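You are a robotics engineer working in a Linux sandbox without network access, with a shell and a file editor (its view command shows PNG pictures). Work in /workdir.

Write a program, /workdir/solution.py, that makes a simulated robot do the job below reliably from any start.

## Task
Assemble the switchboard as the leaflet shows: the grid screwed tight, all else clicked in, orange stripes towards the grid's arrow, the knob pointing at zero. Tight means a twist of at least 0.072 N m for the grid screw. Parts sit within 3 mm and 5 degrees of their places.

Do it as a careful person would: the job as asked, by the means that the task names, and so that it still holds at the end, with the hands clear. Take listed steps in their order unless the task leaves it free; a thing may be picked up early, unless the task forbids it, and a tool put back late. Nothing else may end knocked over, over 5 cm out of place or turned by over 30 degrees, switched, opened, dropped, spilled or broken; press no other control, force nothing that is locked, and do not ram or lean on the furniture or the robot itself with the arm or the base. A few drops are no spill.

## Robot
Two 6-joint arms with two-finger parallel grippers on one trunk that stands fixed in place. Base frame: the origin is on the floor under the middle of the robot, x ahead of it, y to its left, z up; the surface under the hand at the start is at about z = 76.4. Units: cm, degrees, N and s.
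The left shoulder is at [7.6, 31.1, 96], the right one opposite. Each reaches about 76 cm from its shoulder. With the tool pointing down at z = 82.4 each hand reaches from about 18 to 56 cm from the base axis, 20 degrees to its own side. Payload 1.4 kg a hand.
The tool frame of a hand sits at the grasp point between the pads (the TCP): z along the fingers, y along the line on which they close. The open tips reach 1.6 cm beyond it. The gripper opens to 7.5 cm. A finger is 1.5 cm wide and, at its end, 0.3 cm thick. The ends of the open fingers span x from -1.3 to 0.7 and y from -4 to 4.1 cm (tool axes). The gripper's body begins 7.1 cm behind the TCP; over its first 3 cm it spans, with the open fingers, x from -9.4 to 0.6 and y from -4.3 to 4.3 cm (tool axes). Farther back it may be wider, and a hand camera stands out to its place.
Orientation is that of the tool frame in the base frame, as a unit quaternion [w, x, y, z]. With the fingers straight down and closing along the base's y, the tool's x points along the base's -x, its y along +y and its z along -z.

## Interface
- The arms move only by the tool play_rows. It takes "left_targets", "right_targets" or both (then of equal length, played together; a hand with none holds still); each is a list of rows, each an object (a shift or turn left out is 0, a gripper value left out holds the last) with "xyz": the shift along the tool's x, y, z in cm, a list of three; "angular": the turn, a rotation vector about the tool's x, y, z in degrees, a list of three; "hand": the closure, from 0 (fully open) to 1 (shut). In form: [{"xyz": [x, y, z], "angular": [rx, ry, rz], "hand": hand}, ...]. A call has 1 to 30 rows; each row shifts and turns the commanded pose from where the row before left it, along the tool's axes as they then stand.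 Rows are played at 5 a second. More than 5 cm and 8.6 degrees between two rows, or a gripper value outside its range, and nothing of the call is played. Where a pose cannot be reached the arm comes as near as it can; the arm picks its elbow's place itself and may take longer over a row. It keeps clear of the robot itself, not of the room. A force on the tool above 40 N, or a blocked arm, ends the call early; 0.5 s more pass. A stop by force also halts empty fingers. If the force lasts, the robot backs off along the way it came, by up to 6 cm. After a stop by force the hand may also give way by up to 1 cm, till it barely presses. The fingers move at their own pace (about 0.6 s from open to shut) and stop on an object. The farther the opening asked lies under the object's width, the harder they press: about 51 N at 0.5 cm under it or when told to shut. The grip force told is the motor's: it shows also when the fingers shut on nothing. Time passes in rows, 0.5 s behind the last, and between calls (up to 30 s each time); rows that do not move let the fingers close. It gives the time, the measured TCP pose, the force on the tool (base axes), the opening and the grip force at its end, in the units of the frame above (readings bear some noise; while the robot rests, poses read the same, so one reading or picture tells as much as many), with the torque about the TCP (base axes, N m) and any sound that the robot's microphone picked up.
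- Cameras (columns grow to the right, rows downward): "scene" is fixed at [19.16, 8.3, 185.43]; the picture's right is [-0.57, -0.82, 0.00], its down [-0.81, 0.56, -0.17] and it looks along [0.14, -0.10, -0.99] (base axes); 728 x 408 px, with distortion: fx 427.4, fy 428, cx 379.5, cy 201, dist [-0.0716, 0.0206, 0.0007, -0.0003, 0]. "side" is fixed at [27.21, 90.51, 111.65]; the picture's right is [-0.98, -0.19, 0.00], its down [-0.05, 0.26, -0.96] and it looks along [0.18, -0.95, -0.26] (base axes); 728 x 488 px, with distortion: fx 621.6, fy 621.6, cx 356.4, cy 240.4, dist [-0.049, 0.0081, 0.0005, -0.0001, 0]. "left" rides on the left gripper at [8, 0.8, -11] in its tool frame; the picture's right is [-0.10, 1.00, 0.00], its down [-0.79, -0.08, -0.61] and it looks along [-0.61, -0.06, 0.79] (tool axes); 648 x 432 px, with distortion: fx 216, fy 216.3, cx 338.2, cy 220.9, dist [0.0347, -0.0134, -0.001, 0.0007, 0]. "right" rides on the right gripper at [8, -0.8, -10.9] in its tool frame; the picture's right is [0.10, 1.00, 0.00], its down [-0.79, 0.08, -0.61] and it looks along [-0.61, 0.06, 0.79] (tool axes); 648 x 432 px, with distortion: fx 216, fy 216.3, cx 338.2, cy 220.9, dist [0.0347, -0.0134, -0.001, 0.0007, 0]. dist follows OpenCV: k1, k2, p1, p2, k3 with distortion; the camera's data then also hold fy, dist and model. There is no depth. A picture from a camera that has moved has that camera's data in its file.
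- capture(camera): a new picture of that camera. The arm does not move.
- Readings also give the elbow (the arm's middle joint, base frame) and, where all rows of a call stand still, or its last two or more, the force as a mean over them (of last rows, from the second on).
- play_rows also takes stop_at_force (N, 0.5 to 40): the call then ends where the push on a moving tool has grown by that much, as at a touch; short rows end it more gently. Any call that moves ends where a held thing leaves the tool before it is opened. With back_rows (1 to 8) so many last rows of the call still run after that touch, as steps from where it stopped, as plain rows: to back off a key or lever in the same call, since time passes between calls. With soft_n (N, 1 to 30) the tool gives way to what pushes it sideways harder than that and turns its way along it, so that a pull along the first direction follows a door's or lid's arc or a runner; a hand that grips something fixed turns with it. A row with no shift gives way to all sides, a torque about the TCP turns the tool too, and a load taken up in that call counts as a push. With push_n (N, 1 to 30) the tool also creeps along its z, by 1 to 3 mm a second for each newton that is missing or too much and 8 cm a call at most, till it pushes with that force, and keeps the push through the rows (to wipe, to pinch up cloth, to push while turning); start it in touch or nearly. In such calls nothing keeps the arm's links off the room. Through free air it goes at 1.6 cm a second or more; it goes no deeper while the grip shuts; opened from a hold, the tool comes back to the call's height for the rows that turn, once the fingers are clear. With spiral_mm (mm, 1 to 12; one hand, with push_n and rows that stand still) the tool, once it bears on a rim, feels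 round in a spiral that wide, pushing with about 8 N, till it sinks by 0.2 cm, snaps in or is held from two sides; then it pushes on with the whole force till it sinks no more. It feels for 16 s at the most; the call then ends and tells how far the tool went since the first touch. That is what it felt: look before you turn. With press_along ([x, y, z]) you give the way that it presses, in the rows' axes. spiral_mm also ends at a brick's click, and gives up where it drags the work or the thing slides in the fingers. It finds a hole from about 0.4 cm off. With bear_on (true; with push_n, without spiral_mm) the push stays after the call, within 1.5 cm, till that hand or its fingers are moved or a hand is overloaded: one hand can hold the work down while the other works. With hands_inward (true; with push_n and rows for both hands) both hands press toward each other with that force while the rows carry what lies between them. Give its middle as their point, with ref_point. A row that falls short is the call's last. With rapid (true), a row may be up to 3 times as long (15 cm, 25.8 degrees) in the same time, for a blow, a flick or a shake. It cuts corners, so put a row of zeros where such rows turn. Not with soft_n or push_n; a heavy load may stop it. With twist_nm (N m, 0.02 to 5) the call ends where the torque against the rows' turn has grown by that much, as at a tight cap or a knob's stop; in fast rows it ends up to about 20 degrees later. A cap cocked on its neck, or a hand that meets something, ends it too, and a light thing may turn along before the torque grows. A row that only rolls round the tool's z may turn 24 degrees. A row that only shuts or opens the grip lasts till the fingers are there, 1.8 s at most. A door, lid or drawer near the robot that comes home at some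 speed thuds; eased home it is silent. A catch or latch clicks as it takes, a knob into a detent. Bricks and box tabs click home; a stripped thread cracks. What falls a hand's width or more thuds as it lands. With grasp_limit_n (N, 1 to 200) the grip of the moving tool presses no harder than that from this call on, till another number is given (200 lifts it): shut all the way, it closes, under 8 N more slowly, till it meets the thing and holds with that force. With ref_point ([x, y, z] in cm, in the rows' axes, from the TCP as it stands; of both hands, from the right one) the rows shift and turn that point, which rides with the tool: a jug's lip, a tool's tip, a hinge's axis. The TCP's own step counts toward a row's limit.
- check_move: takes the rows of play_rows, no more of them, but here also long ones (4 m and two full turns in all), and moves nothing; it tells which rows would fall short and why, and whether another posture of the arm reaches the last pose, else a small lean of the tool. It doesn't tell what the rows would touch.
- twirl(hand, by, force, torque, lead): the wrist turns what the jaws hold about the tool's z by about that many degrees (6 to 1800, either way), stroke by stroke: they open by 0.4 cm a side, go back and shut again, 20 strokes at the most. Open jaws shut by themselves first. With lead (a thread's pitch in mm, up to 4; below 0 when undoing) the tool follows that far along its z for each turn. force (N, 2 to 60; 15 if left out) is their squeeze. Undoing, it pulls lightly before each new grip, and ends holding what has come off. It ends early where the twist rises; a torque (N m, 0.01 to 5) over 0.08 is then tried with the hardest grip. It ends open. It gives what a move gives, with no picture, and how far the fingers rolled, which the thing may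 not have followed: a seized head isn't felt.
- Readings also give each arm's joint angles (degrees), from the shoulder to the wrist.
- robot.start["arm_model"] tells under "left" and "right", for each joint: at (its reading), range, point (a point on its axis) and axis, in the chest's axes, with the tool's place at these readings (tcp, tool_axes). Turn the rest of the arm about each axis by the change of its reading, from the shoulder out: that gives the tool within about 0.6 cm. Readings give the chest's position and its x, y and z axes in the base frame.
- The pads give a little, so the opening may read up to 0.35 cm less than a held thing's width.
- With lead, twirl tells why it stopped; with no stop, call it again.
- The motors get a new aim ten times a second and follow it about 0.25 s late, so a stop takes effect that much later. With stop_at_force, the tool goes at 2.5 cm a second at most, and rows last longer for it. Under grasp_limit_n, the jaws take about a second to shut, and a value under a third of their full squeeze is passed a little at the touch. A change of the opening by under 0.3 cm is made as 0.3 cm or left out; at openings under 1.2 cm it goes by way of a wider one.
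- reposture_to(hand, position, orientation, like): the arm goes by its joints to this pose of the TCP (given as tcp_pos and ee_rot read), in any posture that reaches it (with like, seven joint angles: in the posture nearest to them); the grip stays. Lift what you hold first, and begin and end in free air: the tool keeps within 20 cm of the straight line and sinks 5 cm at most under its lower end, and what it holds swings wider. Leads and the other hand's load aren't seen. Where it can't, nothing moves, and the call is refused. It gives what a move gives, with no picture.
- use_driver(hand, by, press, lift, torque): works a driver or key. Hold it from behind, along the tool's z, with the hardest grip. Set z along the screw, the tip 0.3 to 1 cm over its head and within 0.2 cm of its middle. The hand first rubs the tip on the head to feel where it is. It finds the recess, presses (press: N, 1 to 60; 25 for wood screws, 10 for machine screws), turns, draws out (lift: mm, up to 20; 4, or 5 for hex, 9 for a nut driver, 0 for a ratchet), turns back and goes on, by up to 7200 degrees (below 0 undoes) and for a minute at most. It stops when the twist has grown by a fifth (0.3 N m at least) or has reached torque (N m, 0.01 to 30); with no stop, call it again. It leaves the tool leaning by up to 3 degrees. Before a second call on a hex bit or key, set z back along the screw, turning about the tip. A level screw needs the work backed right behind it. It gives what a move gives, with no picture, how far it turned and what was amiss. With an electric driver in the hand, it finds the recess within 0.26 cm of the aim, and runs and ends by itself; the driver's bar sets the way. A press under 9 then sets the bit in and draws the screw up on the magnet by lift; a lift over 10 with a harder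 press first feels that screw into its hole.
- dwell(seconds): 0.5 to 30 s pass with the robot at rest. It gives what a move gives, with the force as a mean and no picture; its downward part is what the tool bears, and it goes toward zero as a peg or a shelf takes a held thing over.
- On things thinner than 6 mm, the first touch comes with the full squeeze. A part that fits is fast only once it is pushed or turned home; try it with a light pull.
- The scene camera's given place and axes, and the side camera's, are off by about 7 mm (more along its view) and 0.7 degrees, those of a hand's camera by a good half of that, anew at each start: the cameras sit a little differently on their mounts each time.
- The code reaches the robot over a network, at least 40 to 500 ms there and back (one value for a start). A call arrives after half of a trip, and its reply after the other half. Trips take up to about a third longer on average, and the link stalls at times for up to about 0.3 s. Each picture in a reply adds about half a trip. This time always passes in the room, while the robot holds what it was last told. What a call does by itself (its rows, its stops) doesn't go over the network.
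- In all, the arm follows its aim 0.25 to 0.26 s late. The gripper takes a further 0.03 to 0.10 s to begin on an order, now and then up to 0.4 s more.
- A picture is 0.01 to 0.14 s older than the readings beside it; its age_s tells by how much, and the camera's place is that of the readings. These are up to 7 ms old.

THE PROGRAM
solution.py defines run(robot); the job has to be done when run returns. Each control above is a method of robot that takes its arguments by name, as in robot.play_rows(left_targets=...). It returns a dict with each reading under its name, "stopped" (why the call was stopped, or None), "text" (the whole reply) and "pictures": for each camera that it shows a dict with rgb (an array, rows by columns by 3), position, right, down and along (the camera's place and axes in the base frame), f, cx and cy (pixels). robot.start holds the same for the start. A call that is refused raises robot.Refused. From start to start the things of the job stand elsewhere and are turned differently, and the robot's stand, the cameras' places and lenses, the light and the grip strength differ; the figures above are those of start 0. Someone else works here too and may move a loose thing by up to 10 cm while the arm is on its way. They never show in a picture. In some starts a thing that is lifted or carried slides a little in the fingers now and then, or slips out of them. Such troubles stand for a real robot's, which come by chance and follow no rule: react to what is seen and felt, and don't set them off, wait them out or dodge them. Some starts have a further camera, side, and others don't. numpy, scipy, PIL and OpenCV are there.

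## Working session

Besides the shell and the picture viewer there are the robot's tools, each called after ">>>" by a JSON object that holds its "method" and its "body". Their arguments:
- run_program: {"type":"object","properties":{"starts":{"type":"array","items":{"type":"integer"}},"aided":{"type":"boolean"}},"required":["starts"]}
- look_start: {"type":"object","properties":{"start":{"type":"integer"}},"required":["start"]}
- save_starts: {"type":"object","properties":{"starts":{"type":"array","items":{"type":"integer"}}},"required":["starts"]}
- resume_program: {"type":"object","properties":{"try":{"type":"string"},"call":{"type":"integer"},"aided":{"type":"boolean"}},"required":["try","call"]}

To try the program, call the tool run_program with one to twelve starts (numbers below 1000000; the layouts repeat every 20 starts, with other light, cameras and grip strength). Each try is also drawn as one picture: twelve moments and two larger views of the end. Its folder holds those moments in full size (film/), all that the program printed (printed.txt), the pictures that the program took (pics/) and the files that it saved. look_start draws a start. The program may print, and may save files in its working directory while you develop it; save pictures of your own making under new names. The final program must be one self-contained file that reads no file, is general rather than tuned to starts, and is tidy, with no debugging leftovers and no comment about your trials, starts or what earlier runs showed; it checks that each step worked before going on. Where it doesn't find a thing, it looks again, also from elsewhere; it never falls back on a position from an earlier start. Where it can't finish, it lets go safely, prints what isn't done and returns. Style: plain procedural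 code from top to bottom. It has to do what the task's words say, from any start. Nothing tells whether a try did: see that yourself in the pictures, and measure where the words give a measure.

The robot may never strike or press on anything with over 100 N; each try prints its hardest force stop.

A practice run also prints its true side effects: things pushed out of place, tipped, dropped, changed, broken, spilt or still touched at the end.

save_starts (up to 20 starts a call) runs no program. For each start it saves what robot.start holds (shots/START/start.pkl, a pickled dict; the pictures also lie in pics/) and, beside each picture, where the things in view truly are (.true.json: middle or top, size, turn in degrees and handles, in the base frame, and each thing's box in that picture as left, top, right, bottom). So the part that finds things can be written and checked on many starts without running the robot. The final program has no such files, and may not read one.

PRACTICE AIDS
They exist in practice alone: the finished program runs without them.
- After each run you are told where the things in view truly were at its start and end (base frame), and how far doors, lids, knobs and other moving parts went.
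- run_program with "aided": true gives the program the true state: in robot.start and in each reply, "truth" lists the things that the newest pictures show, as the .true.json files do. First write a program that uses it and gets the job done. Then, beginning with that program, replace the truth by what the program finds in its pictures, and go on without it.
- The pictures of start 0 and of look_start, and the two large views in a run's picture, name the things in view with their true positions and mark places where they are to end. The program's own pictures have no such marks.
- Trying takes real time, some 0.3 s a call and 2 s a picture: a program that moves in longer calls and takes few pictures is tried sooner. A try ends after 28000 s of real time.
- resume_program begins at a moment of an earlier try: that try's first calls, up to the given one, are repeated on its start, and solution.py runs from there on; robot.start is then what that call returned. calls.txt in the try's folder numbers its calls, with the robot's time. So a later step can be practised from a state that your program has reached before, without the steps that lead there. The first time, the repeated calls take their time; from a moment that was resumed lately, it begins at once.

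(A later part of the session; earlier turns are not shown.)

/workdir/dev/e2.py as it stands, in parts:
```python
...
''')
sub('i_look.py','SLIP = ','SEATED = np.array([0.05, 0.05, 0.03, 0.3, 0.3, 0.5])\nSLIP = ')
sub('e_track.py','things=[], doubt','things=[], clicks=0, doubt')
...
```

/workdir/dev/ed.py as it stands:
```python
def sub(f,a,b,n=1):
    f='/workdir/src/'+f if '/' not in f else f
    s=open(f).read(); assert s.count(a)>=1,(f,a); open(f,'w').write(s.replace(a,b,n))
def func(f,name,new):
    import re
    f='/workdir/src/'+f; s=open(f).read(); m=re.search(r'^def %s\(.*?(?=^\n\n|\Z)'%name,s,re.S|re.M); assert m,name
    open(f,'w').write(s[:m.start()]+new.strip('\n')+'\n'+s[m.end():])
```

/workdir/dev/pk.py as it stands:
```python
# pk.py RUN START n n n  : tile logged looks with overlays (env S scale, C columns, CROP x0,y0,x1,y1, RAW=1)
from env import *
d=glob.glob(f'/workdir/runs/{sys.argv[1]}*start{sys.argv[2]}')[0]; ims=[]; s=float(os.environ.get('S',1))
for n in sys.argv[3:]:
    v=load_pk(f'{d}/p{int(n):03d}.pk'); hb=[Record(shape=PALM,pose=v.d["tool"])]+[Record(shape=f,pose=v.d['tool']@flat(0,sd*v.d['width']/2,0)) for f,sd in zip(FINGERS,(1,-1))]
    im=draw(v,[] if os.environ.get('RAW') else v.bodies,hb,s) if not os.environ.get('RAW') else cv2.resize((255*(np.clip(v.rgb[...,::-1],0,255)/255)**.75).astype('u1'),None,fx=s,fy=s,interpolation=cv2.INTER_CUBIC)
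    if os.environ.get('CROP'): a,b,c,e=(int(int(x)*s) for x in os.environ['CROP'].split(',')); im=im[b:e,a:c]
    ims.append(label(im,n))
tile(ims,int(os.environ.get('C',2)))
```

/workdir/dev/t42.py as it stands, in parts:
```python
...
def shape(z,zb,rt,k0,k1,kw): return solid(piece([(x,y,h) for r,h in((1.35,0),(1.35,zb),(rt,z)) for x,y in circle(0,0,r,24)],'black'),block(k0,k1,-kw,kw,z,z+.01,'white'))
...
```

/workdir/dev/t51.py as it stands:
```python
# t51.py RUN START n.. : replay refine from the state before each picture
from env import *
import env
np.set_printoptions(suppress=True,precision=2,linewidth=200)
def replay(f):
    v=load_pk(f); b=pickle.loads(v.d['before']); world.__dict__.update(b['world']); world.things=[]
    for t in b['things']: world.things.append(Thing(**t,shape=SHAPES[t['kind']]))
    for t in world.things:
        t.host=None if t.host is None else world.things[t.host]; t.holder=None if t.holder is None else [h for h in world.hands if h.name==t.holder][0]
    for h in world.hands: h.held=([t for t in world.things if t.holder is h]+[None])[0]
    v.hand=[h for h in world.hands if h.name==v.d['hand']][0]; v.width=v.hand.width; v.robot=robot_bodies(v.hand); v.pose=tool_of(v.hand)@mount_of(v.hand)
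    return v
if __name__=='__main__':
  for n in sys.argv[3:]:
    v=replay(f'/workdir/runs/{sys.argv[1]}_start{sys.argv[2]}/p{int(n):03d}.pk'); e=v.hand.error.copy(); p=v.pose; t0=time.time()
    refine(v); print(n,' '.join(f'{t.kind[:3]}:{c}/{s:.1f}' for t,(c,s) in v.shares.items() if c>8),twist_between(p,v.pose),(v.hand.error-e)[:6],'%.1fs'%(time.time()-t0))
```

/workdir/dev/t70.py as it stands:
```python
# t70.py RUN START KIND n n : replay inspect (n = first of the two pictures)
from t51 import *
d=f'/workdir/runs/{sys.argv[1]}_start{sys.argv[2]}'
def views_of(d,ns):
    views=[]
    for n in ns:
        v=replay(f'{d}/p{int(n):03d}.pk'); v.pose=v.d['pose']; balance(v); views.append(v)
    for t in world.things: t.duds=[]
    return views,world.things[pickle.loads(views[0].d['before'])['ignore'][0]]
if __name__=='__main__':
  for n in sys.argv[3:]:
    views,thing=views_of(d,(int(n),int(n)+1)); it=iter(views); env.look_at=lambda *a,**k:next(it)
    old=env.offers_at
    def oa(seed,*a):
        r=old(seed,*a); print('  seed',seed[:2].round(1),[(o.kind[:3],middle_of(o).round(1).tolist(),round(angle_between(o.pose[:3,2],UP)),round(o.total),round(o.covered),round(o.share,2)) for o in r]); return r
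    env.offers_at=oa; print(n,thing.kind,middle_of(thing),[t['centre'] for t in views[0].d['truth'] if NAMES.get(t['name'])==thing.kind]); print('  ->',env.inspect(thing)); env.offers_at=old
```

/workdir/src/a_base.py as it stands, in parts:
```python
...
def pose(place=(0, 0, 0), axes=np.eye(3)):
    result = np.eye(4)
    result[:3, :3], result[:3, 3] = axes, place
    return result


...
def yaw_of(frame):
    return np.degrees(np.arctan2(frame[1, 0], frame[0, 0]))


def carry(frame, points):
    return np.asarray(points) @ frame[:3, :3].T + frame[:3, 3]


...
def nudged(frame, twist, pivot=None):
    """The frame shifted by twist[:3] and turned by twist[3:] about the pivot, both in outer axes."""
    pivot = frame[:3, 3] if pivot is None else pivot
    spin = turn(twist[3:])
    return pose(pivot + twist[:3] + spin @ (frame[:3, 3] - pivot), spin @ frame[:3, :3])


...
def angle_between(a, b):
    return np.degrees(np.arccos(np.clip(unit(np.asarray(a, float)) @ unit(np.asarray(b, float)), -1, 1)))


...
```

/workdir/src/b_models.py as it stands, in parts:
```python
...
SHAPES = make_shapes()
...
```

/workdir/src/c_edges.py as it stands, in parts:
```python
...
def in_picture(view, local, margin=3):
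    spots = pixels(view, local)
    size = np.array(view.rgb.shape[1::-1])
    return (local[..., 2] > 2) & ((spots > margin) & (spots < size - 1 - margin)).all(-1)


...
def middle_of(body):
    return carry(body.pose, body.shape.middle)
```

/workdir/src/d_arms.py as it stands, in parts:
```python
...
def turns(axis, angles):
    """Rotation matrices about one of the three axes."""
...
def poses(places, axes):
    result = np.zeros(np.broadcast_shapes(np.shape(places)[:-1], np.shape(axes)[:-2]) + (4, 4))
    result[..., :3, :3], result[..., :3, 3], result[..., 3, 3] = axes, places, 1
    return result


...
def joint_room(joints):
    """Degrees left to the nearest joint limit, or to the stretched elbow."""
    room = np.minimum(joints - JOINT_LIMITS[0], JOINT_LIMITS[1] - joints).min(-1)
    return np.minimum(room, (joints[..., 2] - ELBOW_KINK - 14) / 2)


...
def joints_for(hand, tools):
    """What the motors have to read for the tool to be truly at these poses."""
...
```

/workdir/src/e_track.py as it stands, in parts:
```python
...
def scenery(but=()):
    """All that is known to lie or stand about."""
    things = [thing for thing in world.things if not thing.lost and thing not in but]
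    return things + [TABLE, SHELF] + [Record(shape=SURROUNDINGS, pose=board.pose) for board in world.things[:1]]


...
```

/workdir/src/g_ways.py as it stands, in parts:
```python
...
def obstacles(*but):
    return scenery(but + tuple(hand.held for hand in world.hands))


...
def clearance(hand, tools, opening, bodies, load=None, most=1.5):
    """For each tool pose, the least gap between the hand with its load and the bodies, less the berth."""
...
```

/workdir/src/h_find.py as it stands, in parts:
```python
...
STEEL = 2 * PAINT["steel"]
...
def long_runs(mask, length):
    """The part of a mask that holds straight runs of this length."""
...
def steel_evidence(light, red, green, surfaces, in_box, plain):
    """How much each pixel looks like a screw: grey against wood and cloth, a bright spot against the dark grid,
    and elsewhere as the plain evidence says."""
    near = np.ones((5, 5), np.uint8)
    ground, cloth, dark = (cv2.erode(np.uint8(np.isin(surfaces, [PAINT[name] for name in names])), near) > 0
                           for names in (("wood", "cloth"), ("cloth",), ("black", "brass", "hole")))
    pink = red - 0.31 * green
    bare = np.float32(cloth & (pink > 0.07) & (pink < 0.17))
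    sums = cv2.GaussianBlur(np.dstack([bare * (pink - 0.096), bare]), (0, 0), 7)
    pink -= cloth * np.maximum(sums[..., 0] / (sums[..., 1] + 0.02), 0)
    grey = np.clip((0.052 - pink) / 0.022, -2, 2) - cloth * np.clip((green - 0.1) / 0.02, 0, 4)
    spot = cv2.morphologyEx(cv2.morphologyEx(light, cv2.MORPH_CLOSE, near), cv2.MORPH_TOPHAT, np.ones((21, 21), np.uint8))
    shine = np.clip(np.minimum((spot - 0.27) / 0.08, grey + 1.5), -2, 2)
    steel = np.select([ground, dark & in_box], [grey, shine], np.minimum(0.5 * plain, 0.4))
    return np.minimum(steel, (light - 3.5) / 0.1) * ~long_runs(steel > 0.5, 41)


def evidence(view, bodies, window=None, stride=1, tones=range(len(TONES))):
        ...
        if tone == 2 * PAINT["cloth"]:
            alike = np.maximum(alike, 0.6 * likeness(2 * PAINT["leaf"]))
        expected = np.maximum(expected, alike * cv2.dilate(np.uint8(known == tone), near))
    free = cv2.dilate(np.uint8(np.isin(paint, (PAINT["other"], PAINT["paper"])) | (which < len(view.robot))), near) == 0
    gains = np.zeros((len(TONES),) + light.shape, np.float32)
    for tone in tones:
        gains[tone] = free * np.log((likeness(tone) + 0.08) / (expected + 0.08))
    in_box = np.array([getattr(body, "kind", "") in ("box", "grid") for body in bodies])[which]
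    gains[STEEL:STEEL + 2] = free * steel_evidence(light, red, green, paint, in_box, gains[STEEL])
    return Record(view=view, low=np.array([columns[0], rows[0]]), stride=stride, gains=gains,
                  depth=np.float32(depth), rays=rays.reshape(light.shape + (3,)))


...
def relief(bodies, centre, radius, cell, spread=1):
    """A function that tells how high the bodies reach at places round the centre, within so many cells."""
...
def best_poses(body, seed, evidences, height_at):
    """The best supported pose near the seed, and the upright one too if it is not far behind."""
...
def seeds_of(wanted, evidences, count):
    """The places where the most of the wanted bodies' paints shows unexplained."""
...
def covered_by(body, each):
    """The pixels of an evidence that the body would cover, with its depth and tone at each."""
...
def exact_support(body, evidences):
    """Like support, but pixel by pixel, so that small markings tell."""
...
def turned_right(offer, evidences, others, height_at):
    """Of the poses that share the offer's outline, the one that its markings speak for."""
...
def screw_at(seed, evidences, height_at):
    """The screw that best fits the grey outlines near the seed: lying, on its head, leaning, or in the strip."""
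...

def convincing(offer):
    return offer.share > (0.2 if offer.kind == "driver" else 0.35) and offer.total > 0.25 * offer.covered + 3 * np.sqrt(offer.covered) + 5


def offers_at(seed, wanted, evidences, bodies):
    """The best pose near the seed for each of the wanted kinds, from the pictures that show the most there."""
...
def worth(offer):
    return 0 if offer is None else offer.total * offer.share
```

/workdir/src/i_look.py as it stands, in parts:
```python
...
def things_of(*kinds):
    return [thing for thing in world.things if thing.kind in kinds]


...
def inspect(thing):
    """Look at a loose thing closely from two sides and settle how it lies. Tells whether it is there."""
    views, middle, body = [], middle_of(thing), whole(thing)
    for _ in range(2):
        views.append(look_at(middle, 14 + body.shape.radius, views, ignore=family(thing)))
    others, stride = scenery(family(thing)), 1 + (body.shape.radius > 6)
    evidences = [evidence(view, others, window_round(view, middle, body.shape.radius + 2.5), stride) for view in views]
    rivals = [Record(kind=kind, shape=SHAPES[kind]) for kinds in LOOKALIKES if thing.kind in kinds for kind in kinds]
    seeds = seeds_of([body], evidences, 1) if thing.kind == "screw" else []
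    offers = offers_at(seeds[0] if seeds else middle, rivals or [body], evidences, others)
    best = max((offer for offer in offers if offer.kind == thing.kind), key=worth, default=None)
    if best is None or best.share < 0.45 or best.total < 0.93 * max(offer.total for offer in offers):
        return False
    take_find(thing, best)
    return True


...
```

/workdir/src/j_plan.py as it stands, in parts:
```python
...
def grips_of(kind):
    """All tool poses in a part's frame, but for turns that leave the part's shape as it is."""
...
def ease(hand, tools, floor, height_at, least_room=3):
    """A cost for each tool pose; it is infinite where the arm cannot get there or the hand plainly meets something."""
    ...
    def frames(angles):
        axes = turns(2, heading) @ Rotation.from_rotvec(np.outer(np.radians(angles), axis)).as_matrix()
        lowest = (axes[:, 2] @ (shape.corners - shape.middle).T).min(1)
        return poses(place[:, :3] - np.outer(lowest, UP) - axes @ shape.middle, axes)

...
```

View /workdir/v/t.png

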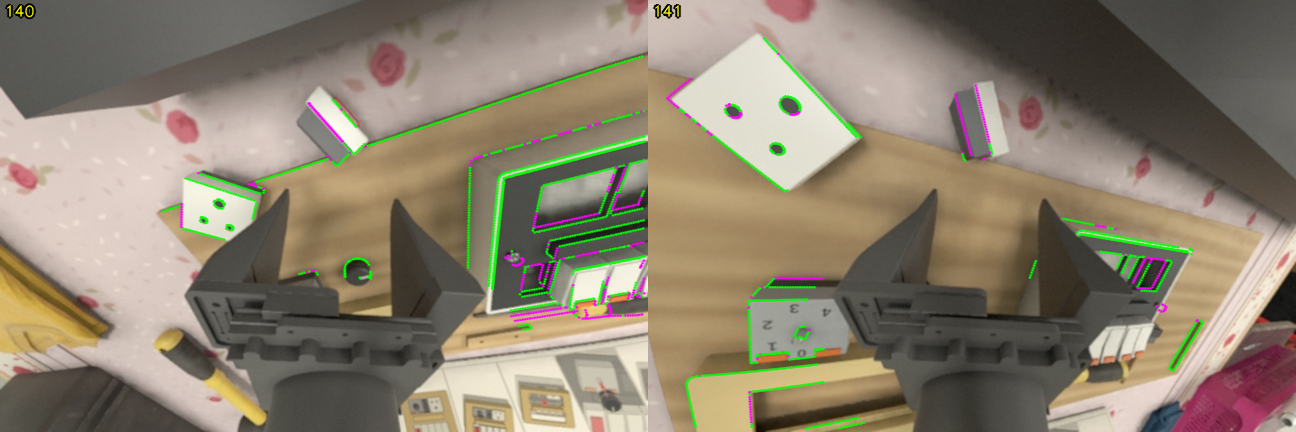

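```bash
cd /workdir/dev; ../fn pointing turn_onto; grep -n "SURROUNDINGS =" -A4 ../src/*.py | cut -c1-200; grep -n "FINGER_POINTS\s*=\|PALM_POINTS\s*=\|CAMERA_POINTS\s*=" ../src/*.py | cut -c1-250; L=8 ../sec 040 6 screw 2; grep -E "c13[0-9] .*\. p" ../runs/040_start6/log.txt | cut -c1-40 | head -3; S=2 C=2 CROP=170,60,490,280 python pk.py 040 6 47 48
```

```text
def pointing(place, yaw=0.0, pitch=0.0, lean=0.0):
    """A tool pose with the fingers down, its camera behind them as seen along yaw, tipped forward by pitch."""
    return poses(place, turns(2, yaw) @ turns(1, -np.asarray(pitch)) @ turns(0, lean) @ DOWN)

def turn_onto(a, b):
    """The shortest turn that brings one direction onto another."""
    return turn(unit(np.cross(a, b)) * angle_between(a, b))

../src/b_models.py:86:SURROUNDINGS = solid(piece([(x, y, z) for x, z in ((19.45, -0.9), (32, 26), (45, -0.9)) for y in (-21.2, 21.2)], "paper"),
../src/b_models.py-87-                     piece([(x, y, z) for x, z in ((21.5, -0.9), (34, 26), (45, -0.9)) for y in (-25, 25)], "other"),
../src/b_models.py-88-                     block(-200, -27.6, -200, 200, -2, -0.7, "other"), block(32, 200, -200, 200, -2, -0.7, "other"),
../src/b_models.py-89-                     *[block(-28, 45, s * y, s * 200, -0.9, z, "other") for s in (-1, 1) for y, z in ((47, 5), (60, 17))])
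../src/b_models.py-90-
../src/g_ways.py:14:FINGER_POINTS = np.vstack([along_edges(FINGERS[0].pieces[:1], 0.7), along_edges(FINGERS[0].pieces[1:], 2.0)])
../src/g_ways.py:15:PALM_POINTS = np.vstack([lattice(np.linspace(-9.6, 1, 7), np.linspace(-5, 5, 7), [-6.2]),
../src/g_ways.py:17:CAMERA_POINTS = lattice((-1.6, 0, 1.6), (-1.6, 0, 1.6), (0.2, -3.2))
c130 FIT screw
c135 afresh board [0.14 0.07 0. -0. 0. 0.2] 78/0.78
c135 . p48 r box:53/0.0 MISSED box 
c135 inspect True screw[62.8, -1.6, 76.7] yaw -60 tilt 79 TRUE d[-0.1 -0.13 0.09] yaw -27 tilt 78
c135 plan NONE
c139 inspect True screw[62.9, -1.7, 76.7] yaw -60 tilt 78 TRUE d[-0.18 -0.02 0.08] yaw -27 tilt 78
c139 plan NONE
c143 . p52 r box:52/0.0 MISSED box 
  218 c133      . p47 r  
  220 c135      . p48 r box:53/0.0 MISSE
  225 c137      . p49 r  
```

View /workdir/v/t.png

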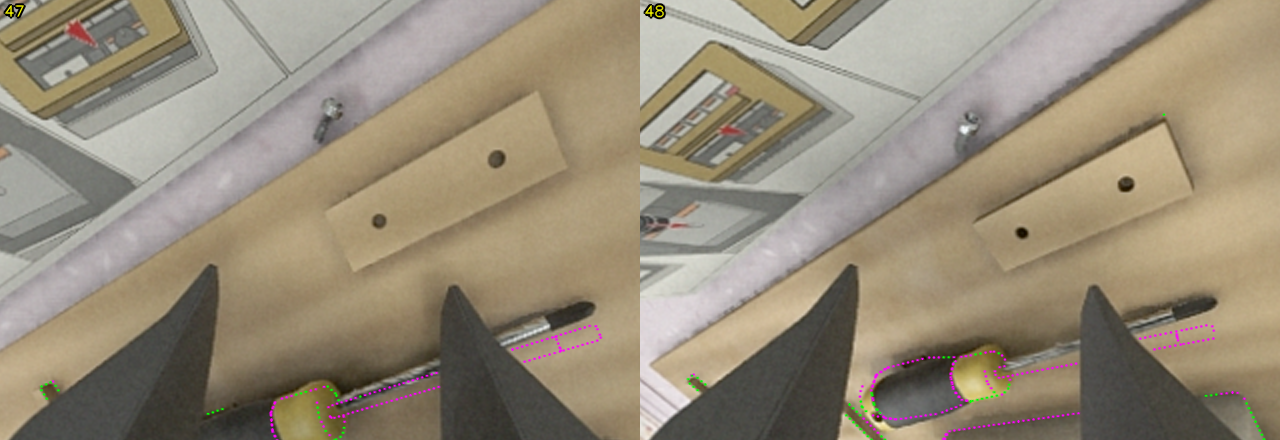

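```bash
cd /workdir/dev; cat > t75.py <<'E'
from t51 import *
v=replay('/workdir/runs/040_start6/p049.pk'); part=[t for t in things_of('screw') if t.host is None][0]; board=world.things[0]
print(carry(inv(board.pose),middle_of(part)),inv(board.pose)[:3,:3]@part.pose[:3,2], board.pose[:3,3],yaw_of(board.pose))
grips=grips_of('screw'); held=np.array([g.tool for g in grips]); turned=poses(np.zeros(3),turns(2,np.arange(0,360,15))); heights=relief(obstacles(part),BENCH,60,.6); R=[]
floor=min(carry(part.pose,part.shape.corners)[:,2].min(),BOARD_Z); print(floor)
for hand in world.hands:
  for skew in range(-110,115,10):
    pivot=carry(part.pose,grips[0].centre); frames=nudged(part.pose,np.r_[0,0,0,0,0,skew],pivot)@turned; level=np.argsort(np.abs(frames[:,2,1]))[:2]; tools=frames[level,None]@held
    picks=ease(hand,tools,floor,heights,1.5)+[g.cost for g in grips]
    for s,g in np.argwhere(np.isfinite(picks)):
        t=tools[s,g]; R.append((min(clearance(hand,t[None],w,obstacles(part))[0] for w in (grips[g].width,grips[g].width+.9)),hand.name,skew,grips[g].width,round(angle_between(t[:3,2],-UP)),round(yaw_of(t)),round(float(joint_room(joints_for(hand,t)))),carry(inv(grips[g].tool),grips[g].centre)[[0,2]].round(2).tolist(),
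          [round(clearance(hand,t[None],grips[g].width+.9,[b])[0],2) for b in (board,TABLE,scenery()[-1])]))
print(len(R)); [print(np.round(r[0],2),*r[1:]) for r in sorted(R,key=lambda r:-r[0])[:10]]
E
python t75.py | sed 's/np.float64//g'
```

```text
[17.71 -4.31 -0.59] [ 0.48 -0.85  0.2 ] [45.04  2.57 77.29] 0.316902187920404
76.38184869932255
43
-0.02 right -90 0.8 35 -150 2 [0.4, 1.22] [(-0.01), (-0.02), (0.31)]
-0.02 right -90 0.8 35 -150 2 [0.52, 1.42] [(-0.02), (0.22), (0.31)]
-0.03 right 90 0.8 37 -150 9 [0.4, 1.22] [(-0.03), (-0.01), (0.31)]
-0.04 right 90 0.8 37 -150 9 [0.52, 1.42] [(-0.04), (0.22), (0.31)]
-0.05 right -90 0.8 39 -150 10 [0.4, 1.22] [(-0.05), (-0.01), (0.31)]
-0.05 right -90 0.8 39 -150 10 [0.52, 1.42] [(-0.05), (0.22), (0.31)]
-0.07 right 90 0.8 41 -150 14 [0.52, 1.42] [(-0.07), (0.22), (0.31)]
-0.12 right 100 0.8 37 -140 7 [0.4, 1.22] [(-0.12), (-0.01), (0.31)]
-0.12 right -80 0.8 39 -140 9 [0.4, 1.22] [(-0.12), (-0.01), (0.31)]
-0.14 right 100 0.8 37 -140 7 [0.52, 1.42] [(-0.14), (0.22), (0.31)]
```

```bash
cd /workdir; ./fn put loosen family root_host set_holder apply_change fit_things let_fall travel | grep -v '^$'; grep -n "^def " src/e_track.py src/g_ways.py | cut -d: -f3- | tr '\n' ' '
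```

```text
def put(thing, frame, doubts):
    """Forget what was known of a thing's pose, but for how it sits in its host."""
    change, move = np.eye(len(world.doubt)), frame @ inv(thing.pose)
    parts = family(thing)
    for part in parts:
        part.pose, part.lost = move @ part.pose, False
    for part in parts:
        change[part.slot, thing.slot] -= lever(middle_of(part) - middle_of(thing))
        if thing.host is not None:
            change[part.slot, thing.host.slot] = lever(middle_of(part) - middle_of(thing.host))
    world.doubt = change @ world.doubt @ change.T
    loosen(thing, doubts)
def loosen(thing, doubts):
    """Add to the doubt of a thing's pose, as the six standard deviations of a twist. What sits in it goes along."""
    root = np.zeros((len(world.doubt), 6))
    for part in family(thing):
        root[part.slot] = lever(middle_of(part) - middle_of(thing)) * doubts
    world.doubt += root @ root.T
def family(thing):
    """A thing with all that has been put into it."""
    return [thing] + [part for child in world.things if child.host is thing for part in family(child)]
def root_host(thing):
    return thing if thing.host is None else root_host(thing.host)
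def set_holder(thing, hand):
    """From now on the thing rides with this hand, or with none."""
    tools = {each.name: tool_slopes(each) for each in world.hands}
    change = np.eye(len(world.doubt))
    change[thing.slot] = thing_slopes(thing, tools)
    if thing.holder is not None:
        thing.holder.held = None
    thing.holder = hand
    if hand is not None:
        tool = tool_of(hand)
        change[thing.slot] = both_axes(tool).T @ (change[thing.slot] - lever(middle_of(thing) - tool[:3, 3]) @ tools[hand.name])
        hand.held, thing.grip = thing, inv(tool) @ thing.pose
    world.doubt = change @ world.doubt @ change.T
def fit_things(view, bodies):
    """Update the filter from the bodies' edges in a hand's picture.
    Returns for each body how many edge points should show, and which share of them was found."""
    memory, root = remember(), root_of(world.doubt)
    others, state, spread = hand_bodies(view.hand) + scenery(bodies), np.zeros(len(root)), None
    shown = np.zeros(len(bodies), int)
    for stage in range(5):
        view.pose = tool_of(view.hand) @ mount_of(view.hand)
        others[:3] = hand_bodies(view.hand)
        if stage < 2 and spread is not None and spread < 4:
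            continue
        if stage < 4:
            marks = edge_points(view, bodies, others, 9 if stage < 2 else 5)
        if len(marks.body) < 5:
            restore(memory)
            return shown, shown * 0.0
        if spread is None:
            spread = 2.5 * np.percentile(norm(measure_marks(view, bodies, marks, 1)[3] @ root, axis=1), 75)
        reach = int(np.clip(spread if stage == 0 else spread / 3, 5, 36)) if stage < 2 else (4, 2, 2)[stage - 2]
        strength, peak, exact, slopes = measure_marks(view, bodies, marks, reach)
        if stage < 2 and spread >= 4:
            narrow = (1, 0.4)[stage]
            state = state + narrow * best_draw(strength, peak, narrow * slopes @ root)
        elif stage >= 2:
            state, normal, found = best_move(strength, peak, exact, slopes @ root, state, (1.5, 0.8, 0.5)[stage - 2])
        restore(memory, root @ state)
    world.doubt = root @ np.linalg.solve(normal, root.T)
    view.pose = tool_of(view.hand) @ mount_of(view.hand)
    return fair_shares(marks, found, len(bodies))
def let_fall(hand):
    """Tells whether the hand has just lost its load, which then counts as lost below the hand."""
    part = hand.held
    if part is None or hand.width > 0.5 * hand.held_width:
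        return False
    set_holder(part, None)
    part.pose, part.lost = shifted(part.pose, (BOARD_Z + 1 - middle_of(part)[2]) * UP), True
    return True
def travel(hand, goal, opening=None):
    """Take the hand to a pose, with the other one out of the way; tells whether it got there with its load."""
    if hand.parked:
        hand.parked = False
        for other in world.hands:
            if other is not hand and not other.parked:
                park(other)
    for _ in range(3):
        done = play(hand, route(hand, goal, opening))
        if let_fall(hand):
            return False
        if done and norm(tool_of(hand)[:3, 3] - goal[:3, 3]) < 1.5:
            return True
    return False
def new_slot(doubts): def add_thing(kind, frame, doubts): def root_host(thing): def family(thing): def loosen(thing, doubts): def put(thing, frame, doubts): def lever(offset): def both_axes(frame): def tool_slopes(hand): def thing_slopes(thing, tools): def set_holder(thing, hand): def note_joints(hand, joints): def remember(): def restore(memory, change=None): def root_of(covariance): def hand_bodies(hand): def robot_bodies(hand): def scenery(but=()): def measure_marks(view, bodies, marks, reach): def best_draw(strength, peak, slopes): def best_move(strength, peak, exact, slopes, state, scale, pixel_doubt=0.8): def fair_shares(marks, found, count): def fit_things(view, bodies): def finger_marks(view, width): def fit_mount(nominal, views): def lattice(*axes): def along_edges(pieces, spacing): def obstacles(*but): def gaps(points, bodies, most=4.0): def hand_points(hand, opening): def clearance(hand, tools, opening, bodies, load=None, most=1.5): def lifted_joints(hand, tool, height): def sweep(hand, start, end): def route(hand, goal, opening): def travel(hand, goal, opening=None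): def let_fall(hand): def park(hand): def viewpoint(hand, point, distance, earlier=()): 
```

```bash
cd /workdir/dev; cat ed.py; sed -n 74,107p ../src/b_models.py | cut -c1-200
python - <<'E'
from ed import *
sub('h_find.py','''    steel = np.select([ground, dark & in_box], [grey, shine], np.minimum(0.5 * plain, 0.4))
    return np.minimum(steel, (light - 3.5) / 0.1) * ~long_runs(steel > 0.5, 41)''','''    steel = np.select([ground, dark & in_box], [grey, shine], np.minimum(0.5 * plain, 0.4))
    return np.minimum(steel, (light - 3.5) / 0.1)''')
sub('h_find.py','''    gains[STEEL:STEEL + 2] = free * steel_evidence(light, red, green, paint, in_box, gains[STEEL])
''','''    steel = steel_evidence(light, red, green, paint, in_box, gains[STEEL])
    gains[STEEL:STEEL + 2] = free * steel * (~long_runs(steel > 0.5, 41) if stride == 1 else 1)
''')
func('h_find.py','convincing','''def convincing(offer):
    """A find has to have the colours and some of the outline, or nearly all of the outline, which glare leaves alone."""
    coloured = offer.total > 0.25 * offer.covered + 3 * np.sqrt(offer.covered) + 5
    return coloured and offer.share > (0.2 if offer.kind == "driver" else 0.35) or offer.share > 0.85 and offer.kind != "screw"
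''')
func('h_find.py','offers_at','''def offers_at(seed, wanted, evidences, bodies, hunches=()):
    """The best pose near the seed for each of the wanted kinds, from the pictures that show the most there.
    Hunches are bodies whose poses are tried as well."""
    probe = Record(shape=SHAPES["knob"], pose=pose(seed))
    near = [each for each in evidences if in_picture(each.view, carry(inv(each.view.pose), seed), -20)]
    near = sorted(near, key=lambda each: -np.count_nonzero(each.gains[STEEL].ravel()[covered_by(probe, each)[0]]))[:3]
    if not near:
        return []
    height_at = relief([body for body in bodies if body is not SHELF], seed,
                       2 + 1.8 * max(body.shape.radius for body in wanted), 0.2)
    if wanted[0].kind == "screw":
        return [offer for offer in [screw_at(seed, near, height_at)] if convincing(offer) and offer.second > 15]
    offers = [offer for body in {body.kind: body for body in wanted}.values()
              for offer in best_poses(body, seed, near, height_at) if offer.total > 0.2 * offer.covered]
    least = 0.5 * max((offer.total for offer in offers), default=0)
    offers = [offer for offer in offers if offer.total > least]
    offers += [Record(kind=body.kind, shape=body.shape, pose=body.pose, covered=exact_support(body, near)[1]) for body in hunches]
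    return [offer for offer in (turned_right(offer, near, bodies, height_at) for offer in offers) if convincing(offer)]
''')
sub('h_find.py','''    return 0 if offer is None else offer.total * offer.share''','''    return 0 if offer is None else max(offer.total, 0.2 * offer.covered) * offer.share''')
sub('i_look.py','''    seeds = seeds_of([body], evidences, 1) if thing.kind == "screw" else []
    offers = offers_at(seeds[0] if seeds else middle, rivals or [body], evidences, others)
    best = max((offer for offer in offers if offer.kind == thing.kind), key=worth, default=None)
    if best is None or best.share < 0.45 or best.total < 0.93 * max(offer.total for offer in offers):
        return False
''','''    seeds = [seed for seed in seeds_of([body], evidences, 3 * (thing.kind == "screw")) if norm((seed - middle)[:2]) < 2.8]
    seed = min(seeds, key=lambda seed: norm(seed - middle), default=middle)
    offers = offers_at(seed, rivals or [body], evidences, others, [thing])
    best = max((offer for offer in offers if offer.kind == thing.kind), key=worth, default=None)
    if best is None or best.share < 0.45 and best.total < 1.5 * best.covered:
        return False
    if any(offer.kind != thing.kind and 0.93 * offer.total > best.total for offer in offers):
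        return False
''')
E
python t70.py 040 18 173 177 | sed 's/np.float64//g';python t70.py 040 6 183 | sed 's/np.float64//g';  python t70.py 040 12 151 155 159 163| sed 's/np.float64//g';  python t70.py 040 16 124| sed 's/np.float64//g'
```

```text
def sub(f,a,b,n=1):
    f='/workdir/src/'+f if '/' not in f else f
    s=open(f).read(); assert s.count(a)>=1,(f,a); open(f,'w').write(s.replace(a,b,n))
def func(f,name,new):
    import re
    f='/workdir/src/'+f; s=open(f).read(); m=re.search(r'^def %s\(.*?(?=^\n\n|\Z)'%name,s,re.S|re.M); assert m,name
    open(f,'w').write(s[:m.start()]+new.strip('\n')+'\n'+s[m.end():])
        driver=solid(*[piece([(x, y, 1.55 + z) for y, radius in ends for x, z in circle(0, 0, radius, 10)], paint)
                       for paint, *ends in (("yellow", (10.1, 1.2), (8.4, 1.6)), ("black", (8.4, 1.6), (4.8, 1.6), (2.3, 1.2)),
                                            ("yellow", (2.3, 1.2), (0.1, 1.1)), ("steel", (0.1, 0.26), (-8.8, 0.26)),
                                            ("black", (-8.8, 0.26), (-10.0, 0.26)))]),
        screw=solid(disc(0, 0, D['cr'], D['cz'], D['ct'], "steel"), disc(0, 0, D['cs'], 0, D['cz'], "steel")),
    )


SHAPES = make_shapes()
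STRIP_HOLES = np.array([(13.5, -4.8, 0), (13.5, -9.2, 0)])

# From the board: the leaflet that leans behind it, the floor before the table, and the clutter to either side.
SURROUNDINGS = solid(piece([(x, y, z) for x, z in ((19.45, -0.9), (32, 26), (45, -0.9)) for y in (-21.2, 21.2)], "paper"),
                     piece([(x, y, z) for x, z in ((21.5, -0.9), (34, 26), (45, -0.9)) for y in (-25, 25)], "other"),
                     block(-200, -27.6, -200, 200, -2, -0.7, "other"), block(32, 200, -200, 200, -2, -0.7, "other"),
                     *[block(-28, 45, s * y, s * 200, -0.9, z, "other") for s in (-1, 1) for y, z in ((47, 5), (60, 17))])


# ---------------------------------------------------------------- the hand, in the tool's frame

FINGER_OUTLINE = np.array([(-3.6, 0, -2.78), (-2.88, 0, -1.6), (-1.74, 0, 0.17), (-1.05, 0, 0.94), (-0.44, 0, 1.61),
                           (0.58, 0.01, 1.62), (0.79, 0.19, 1.36), (0.81, 0.66, -1.4), (0.85, 1.87, -4.35)])


def finger_shape(side):
    tip = [(0.79, 0, 1.36), (0.6, 0, 1.62), (0.75, 0.18, 1.45), (-0.44, 0, 1.62), (-0.44, 0.18, 1.5), (-1.74, 0, 0.17)]
    waist = [(0.82, 0, -1.4), (0.82, 0.66, -1.4), (-2.75, 0, -1.4), (-2.75, 0.66, -1.4)]
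    heel = [(x, y, z) for x in (0.9, -5.8) for y in (0, 2.75) for z in (-6.3, -7.9)]
    return solid(*[piece(np.multiply(points, (1, side, 1)), "black") for points in (tip + waist, waist + heel)])


FINGERS = [finger_shape(1), finger_shape(-1)]
PALM = solid(block(-9.6, 1.0, -5.0, 5.0, -9.5, -6.0, "black"), disc(-4.4, 0, 3.1, -20, -9.5, "black"))
LINK = solid(disc(0, 0, 6.0, -5, 30, "other", 8))
173 plate [ 48.12 -33.19  78.75] [[48.5, -33.5, 78.7]]
  seed [ 48.1 -33.2] [('pla', [48.2, -33.2, 78.7], 0, 18555, 26920, (0.96))]
  -> True
177 plate [ 48.17 -33.2   78.77] [[48.5, -33.5, 78.7]]
  seed [ 48.2 -33.2] [('pla', [48.2, -33.2, 78.8], 0, 19654, 26348, (0.94))]
  -> True
183 plate [ 53.46 -22.91  78.75] [[53.4, -23.5, 78.7]]
  seed [ 53.5 -22.9] [('pla', [53.5, -22.9, 78.8], 0, 11918, 31144, (0.98))]
  -> True
151 fuse [ 25.56 -28.58  78.73] [[25.6, -28.9, 78.7]]
  seed [ 25.6 -28.6] [('fus', [25.5, -28.6, 78.7], 75, 6977, 4418, (0.65))]
  -> True
155 fuse [ 25.51 -28.28  79.04] [[25.6, -28.9, 78.7]]
  seed [ 25.5 -28.3] [('ind', [25.3, -28.2, 79.0], 105, 3485, 4321, (0.6))]
  -> False
159 fuse [ 25.55 -28.59  78.71] [[25.6, -28.9, 78.7]]
  seed [ 25.5 -28.6] [('fus', [25.5, -28.6, 78.8], 75, 7136, 4623, (0.66))]
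  -> True
163 fuse [ 24.68 -27.82  79.67] [[25.6, -28.9, 78.7]]
  seed [ 24.7 -27.8] []
  -> False
124 fuse [39.12  1.53 78.63] [[39.1, 1.2, 78.5]]
  seed [39.1  1.5] [('fus', [39.0, 1.6, 78.8], 89, 21500, 10843, (0.42)), ('fus', [39.1, 1.7, 78.4], 86, 21313, 10887, (0.54))]
  -> True
```

```bash
cd /workdir; ls; wc -l src/*.py dev/live.py dev/env.py
```

```text
dev
fn
lg
odd
pics
runs
sec
shots
solution.py
src
start0
tab.py
tab2.py
v
   181 src/a_base.py
   107 src/b_models.py
   128 src/c_edges.py
   110 src/d_arms.py
   280 src/e_track.py
   137 src/f_moves.py
   160 src/g_ways.py
   462 src/h_find.py
   281 src/i_look.py
   209 src/j_plan.py
   398 src/k_work.py
    44 src/l_run.py
   158 dev/live.py
    51 dev/env.py
  2706 total
```

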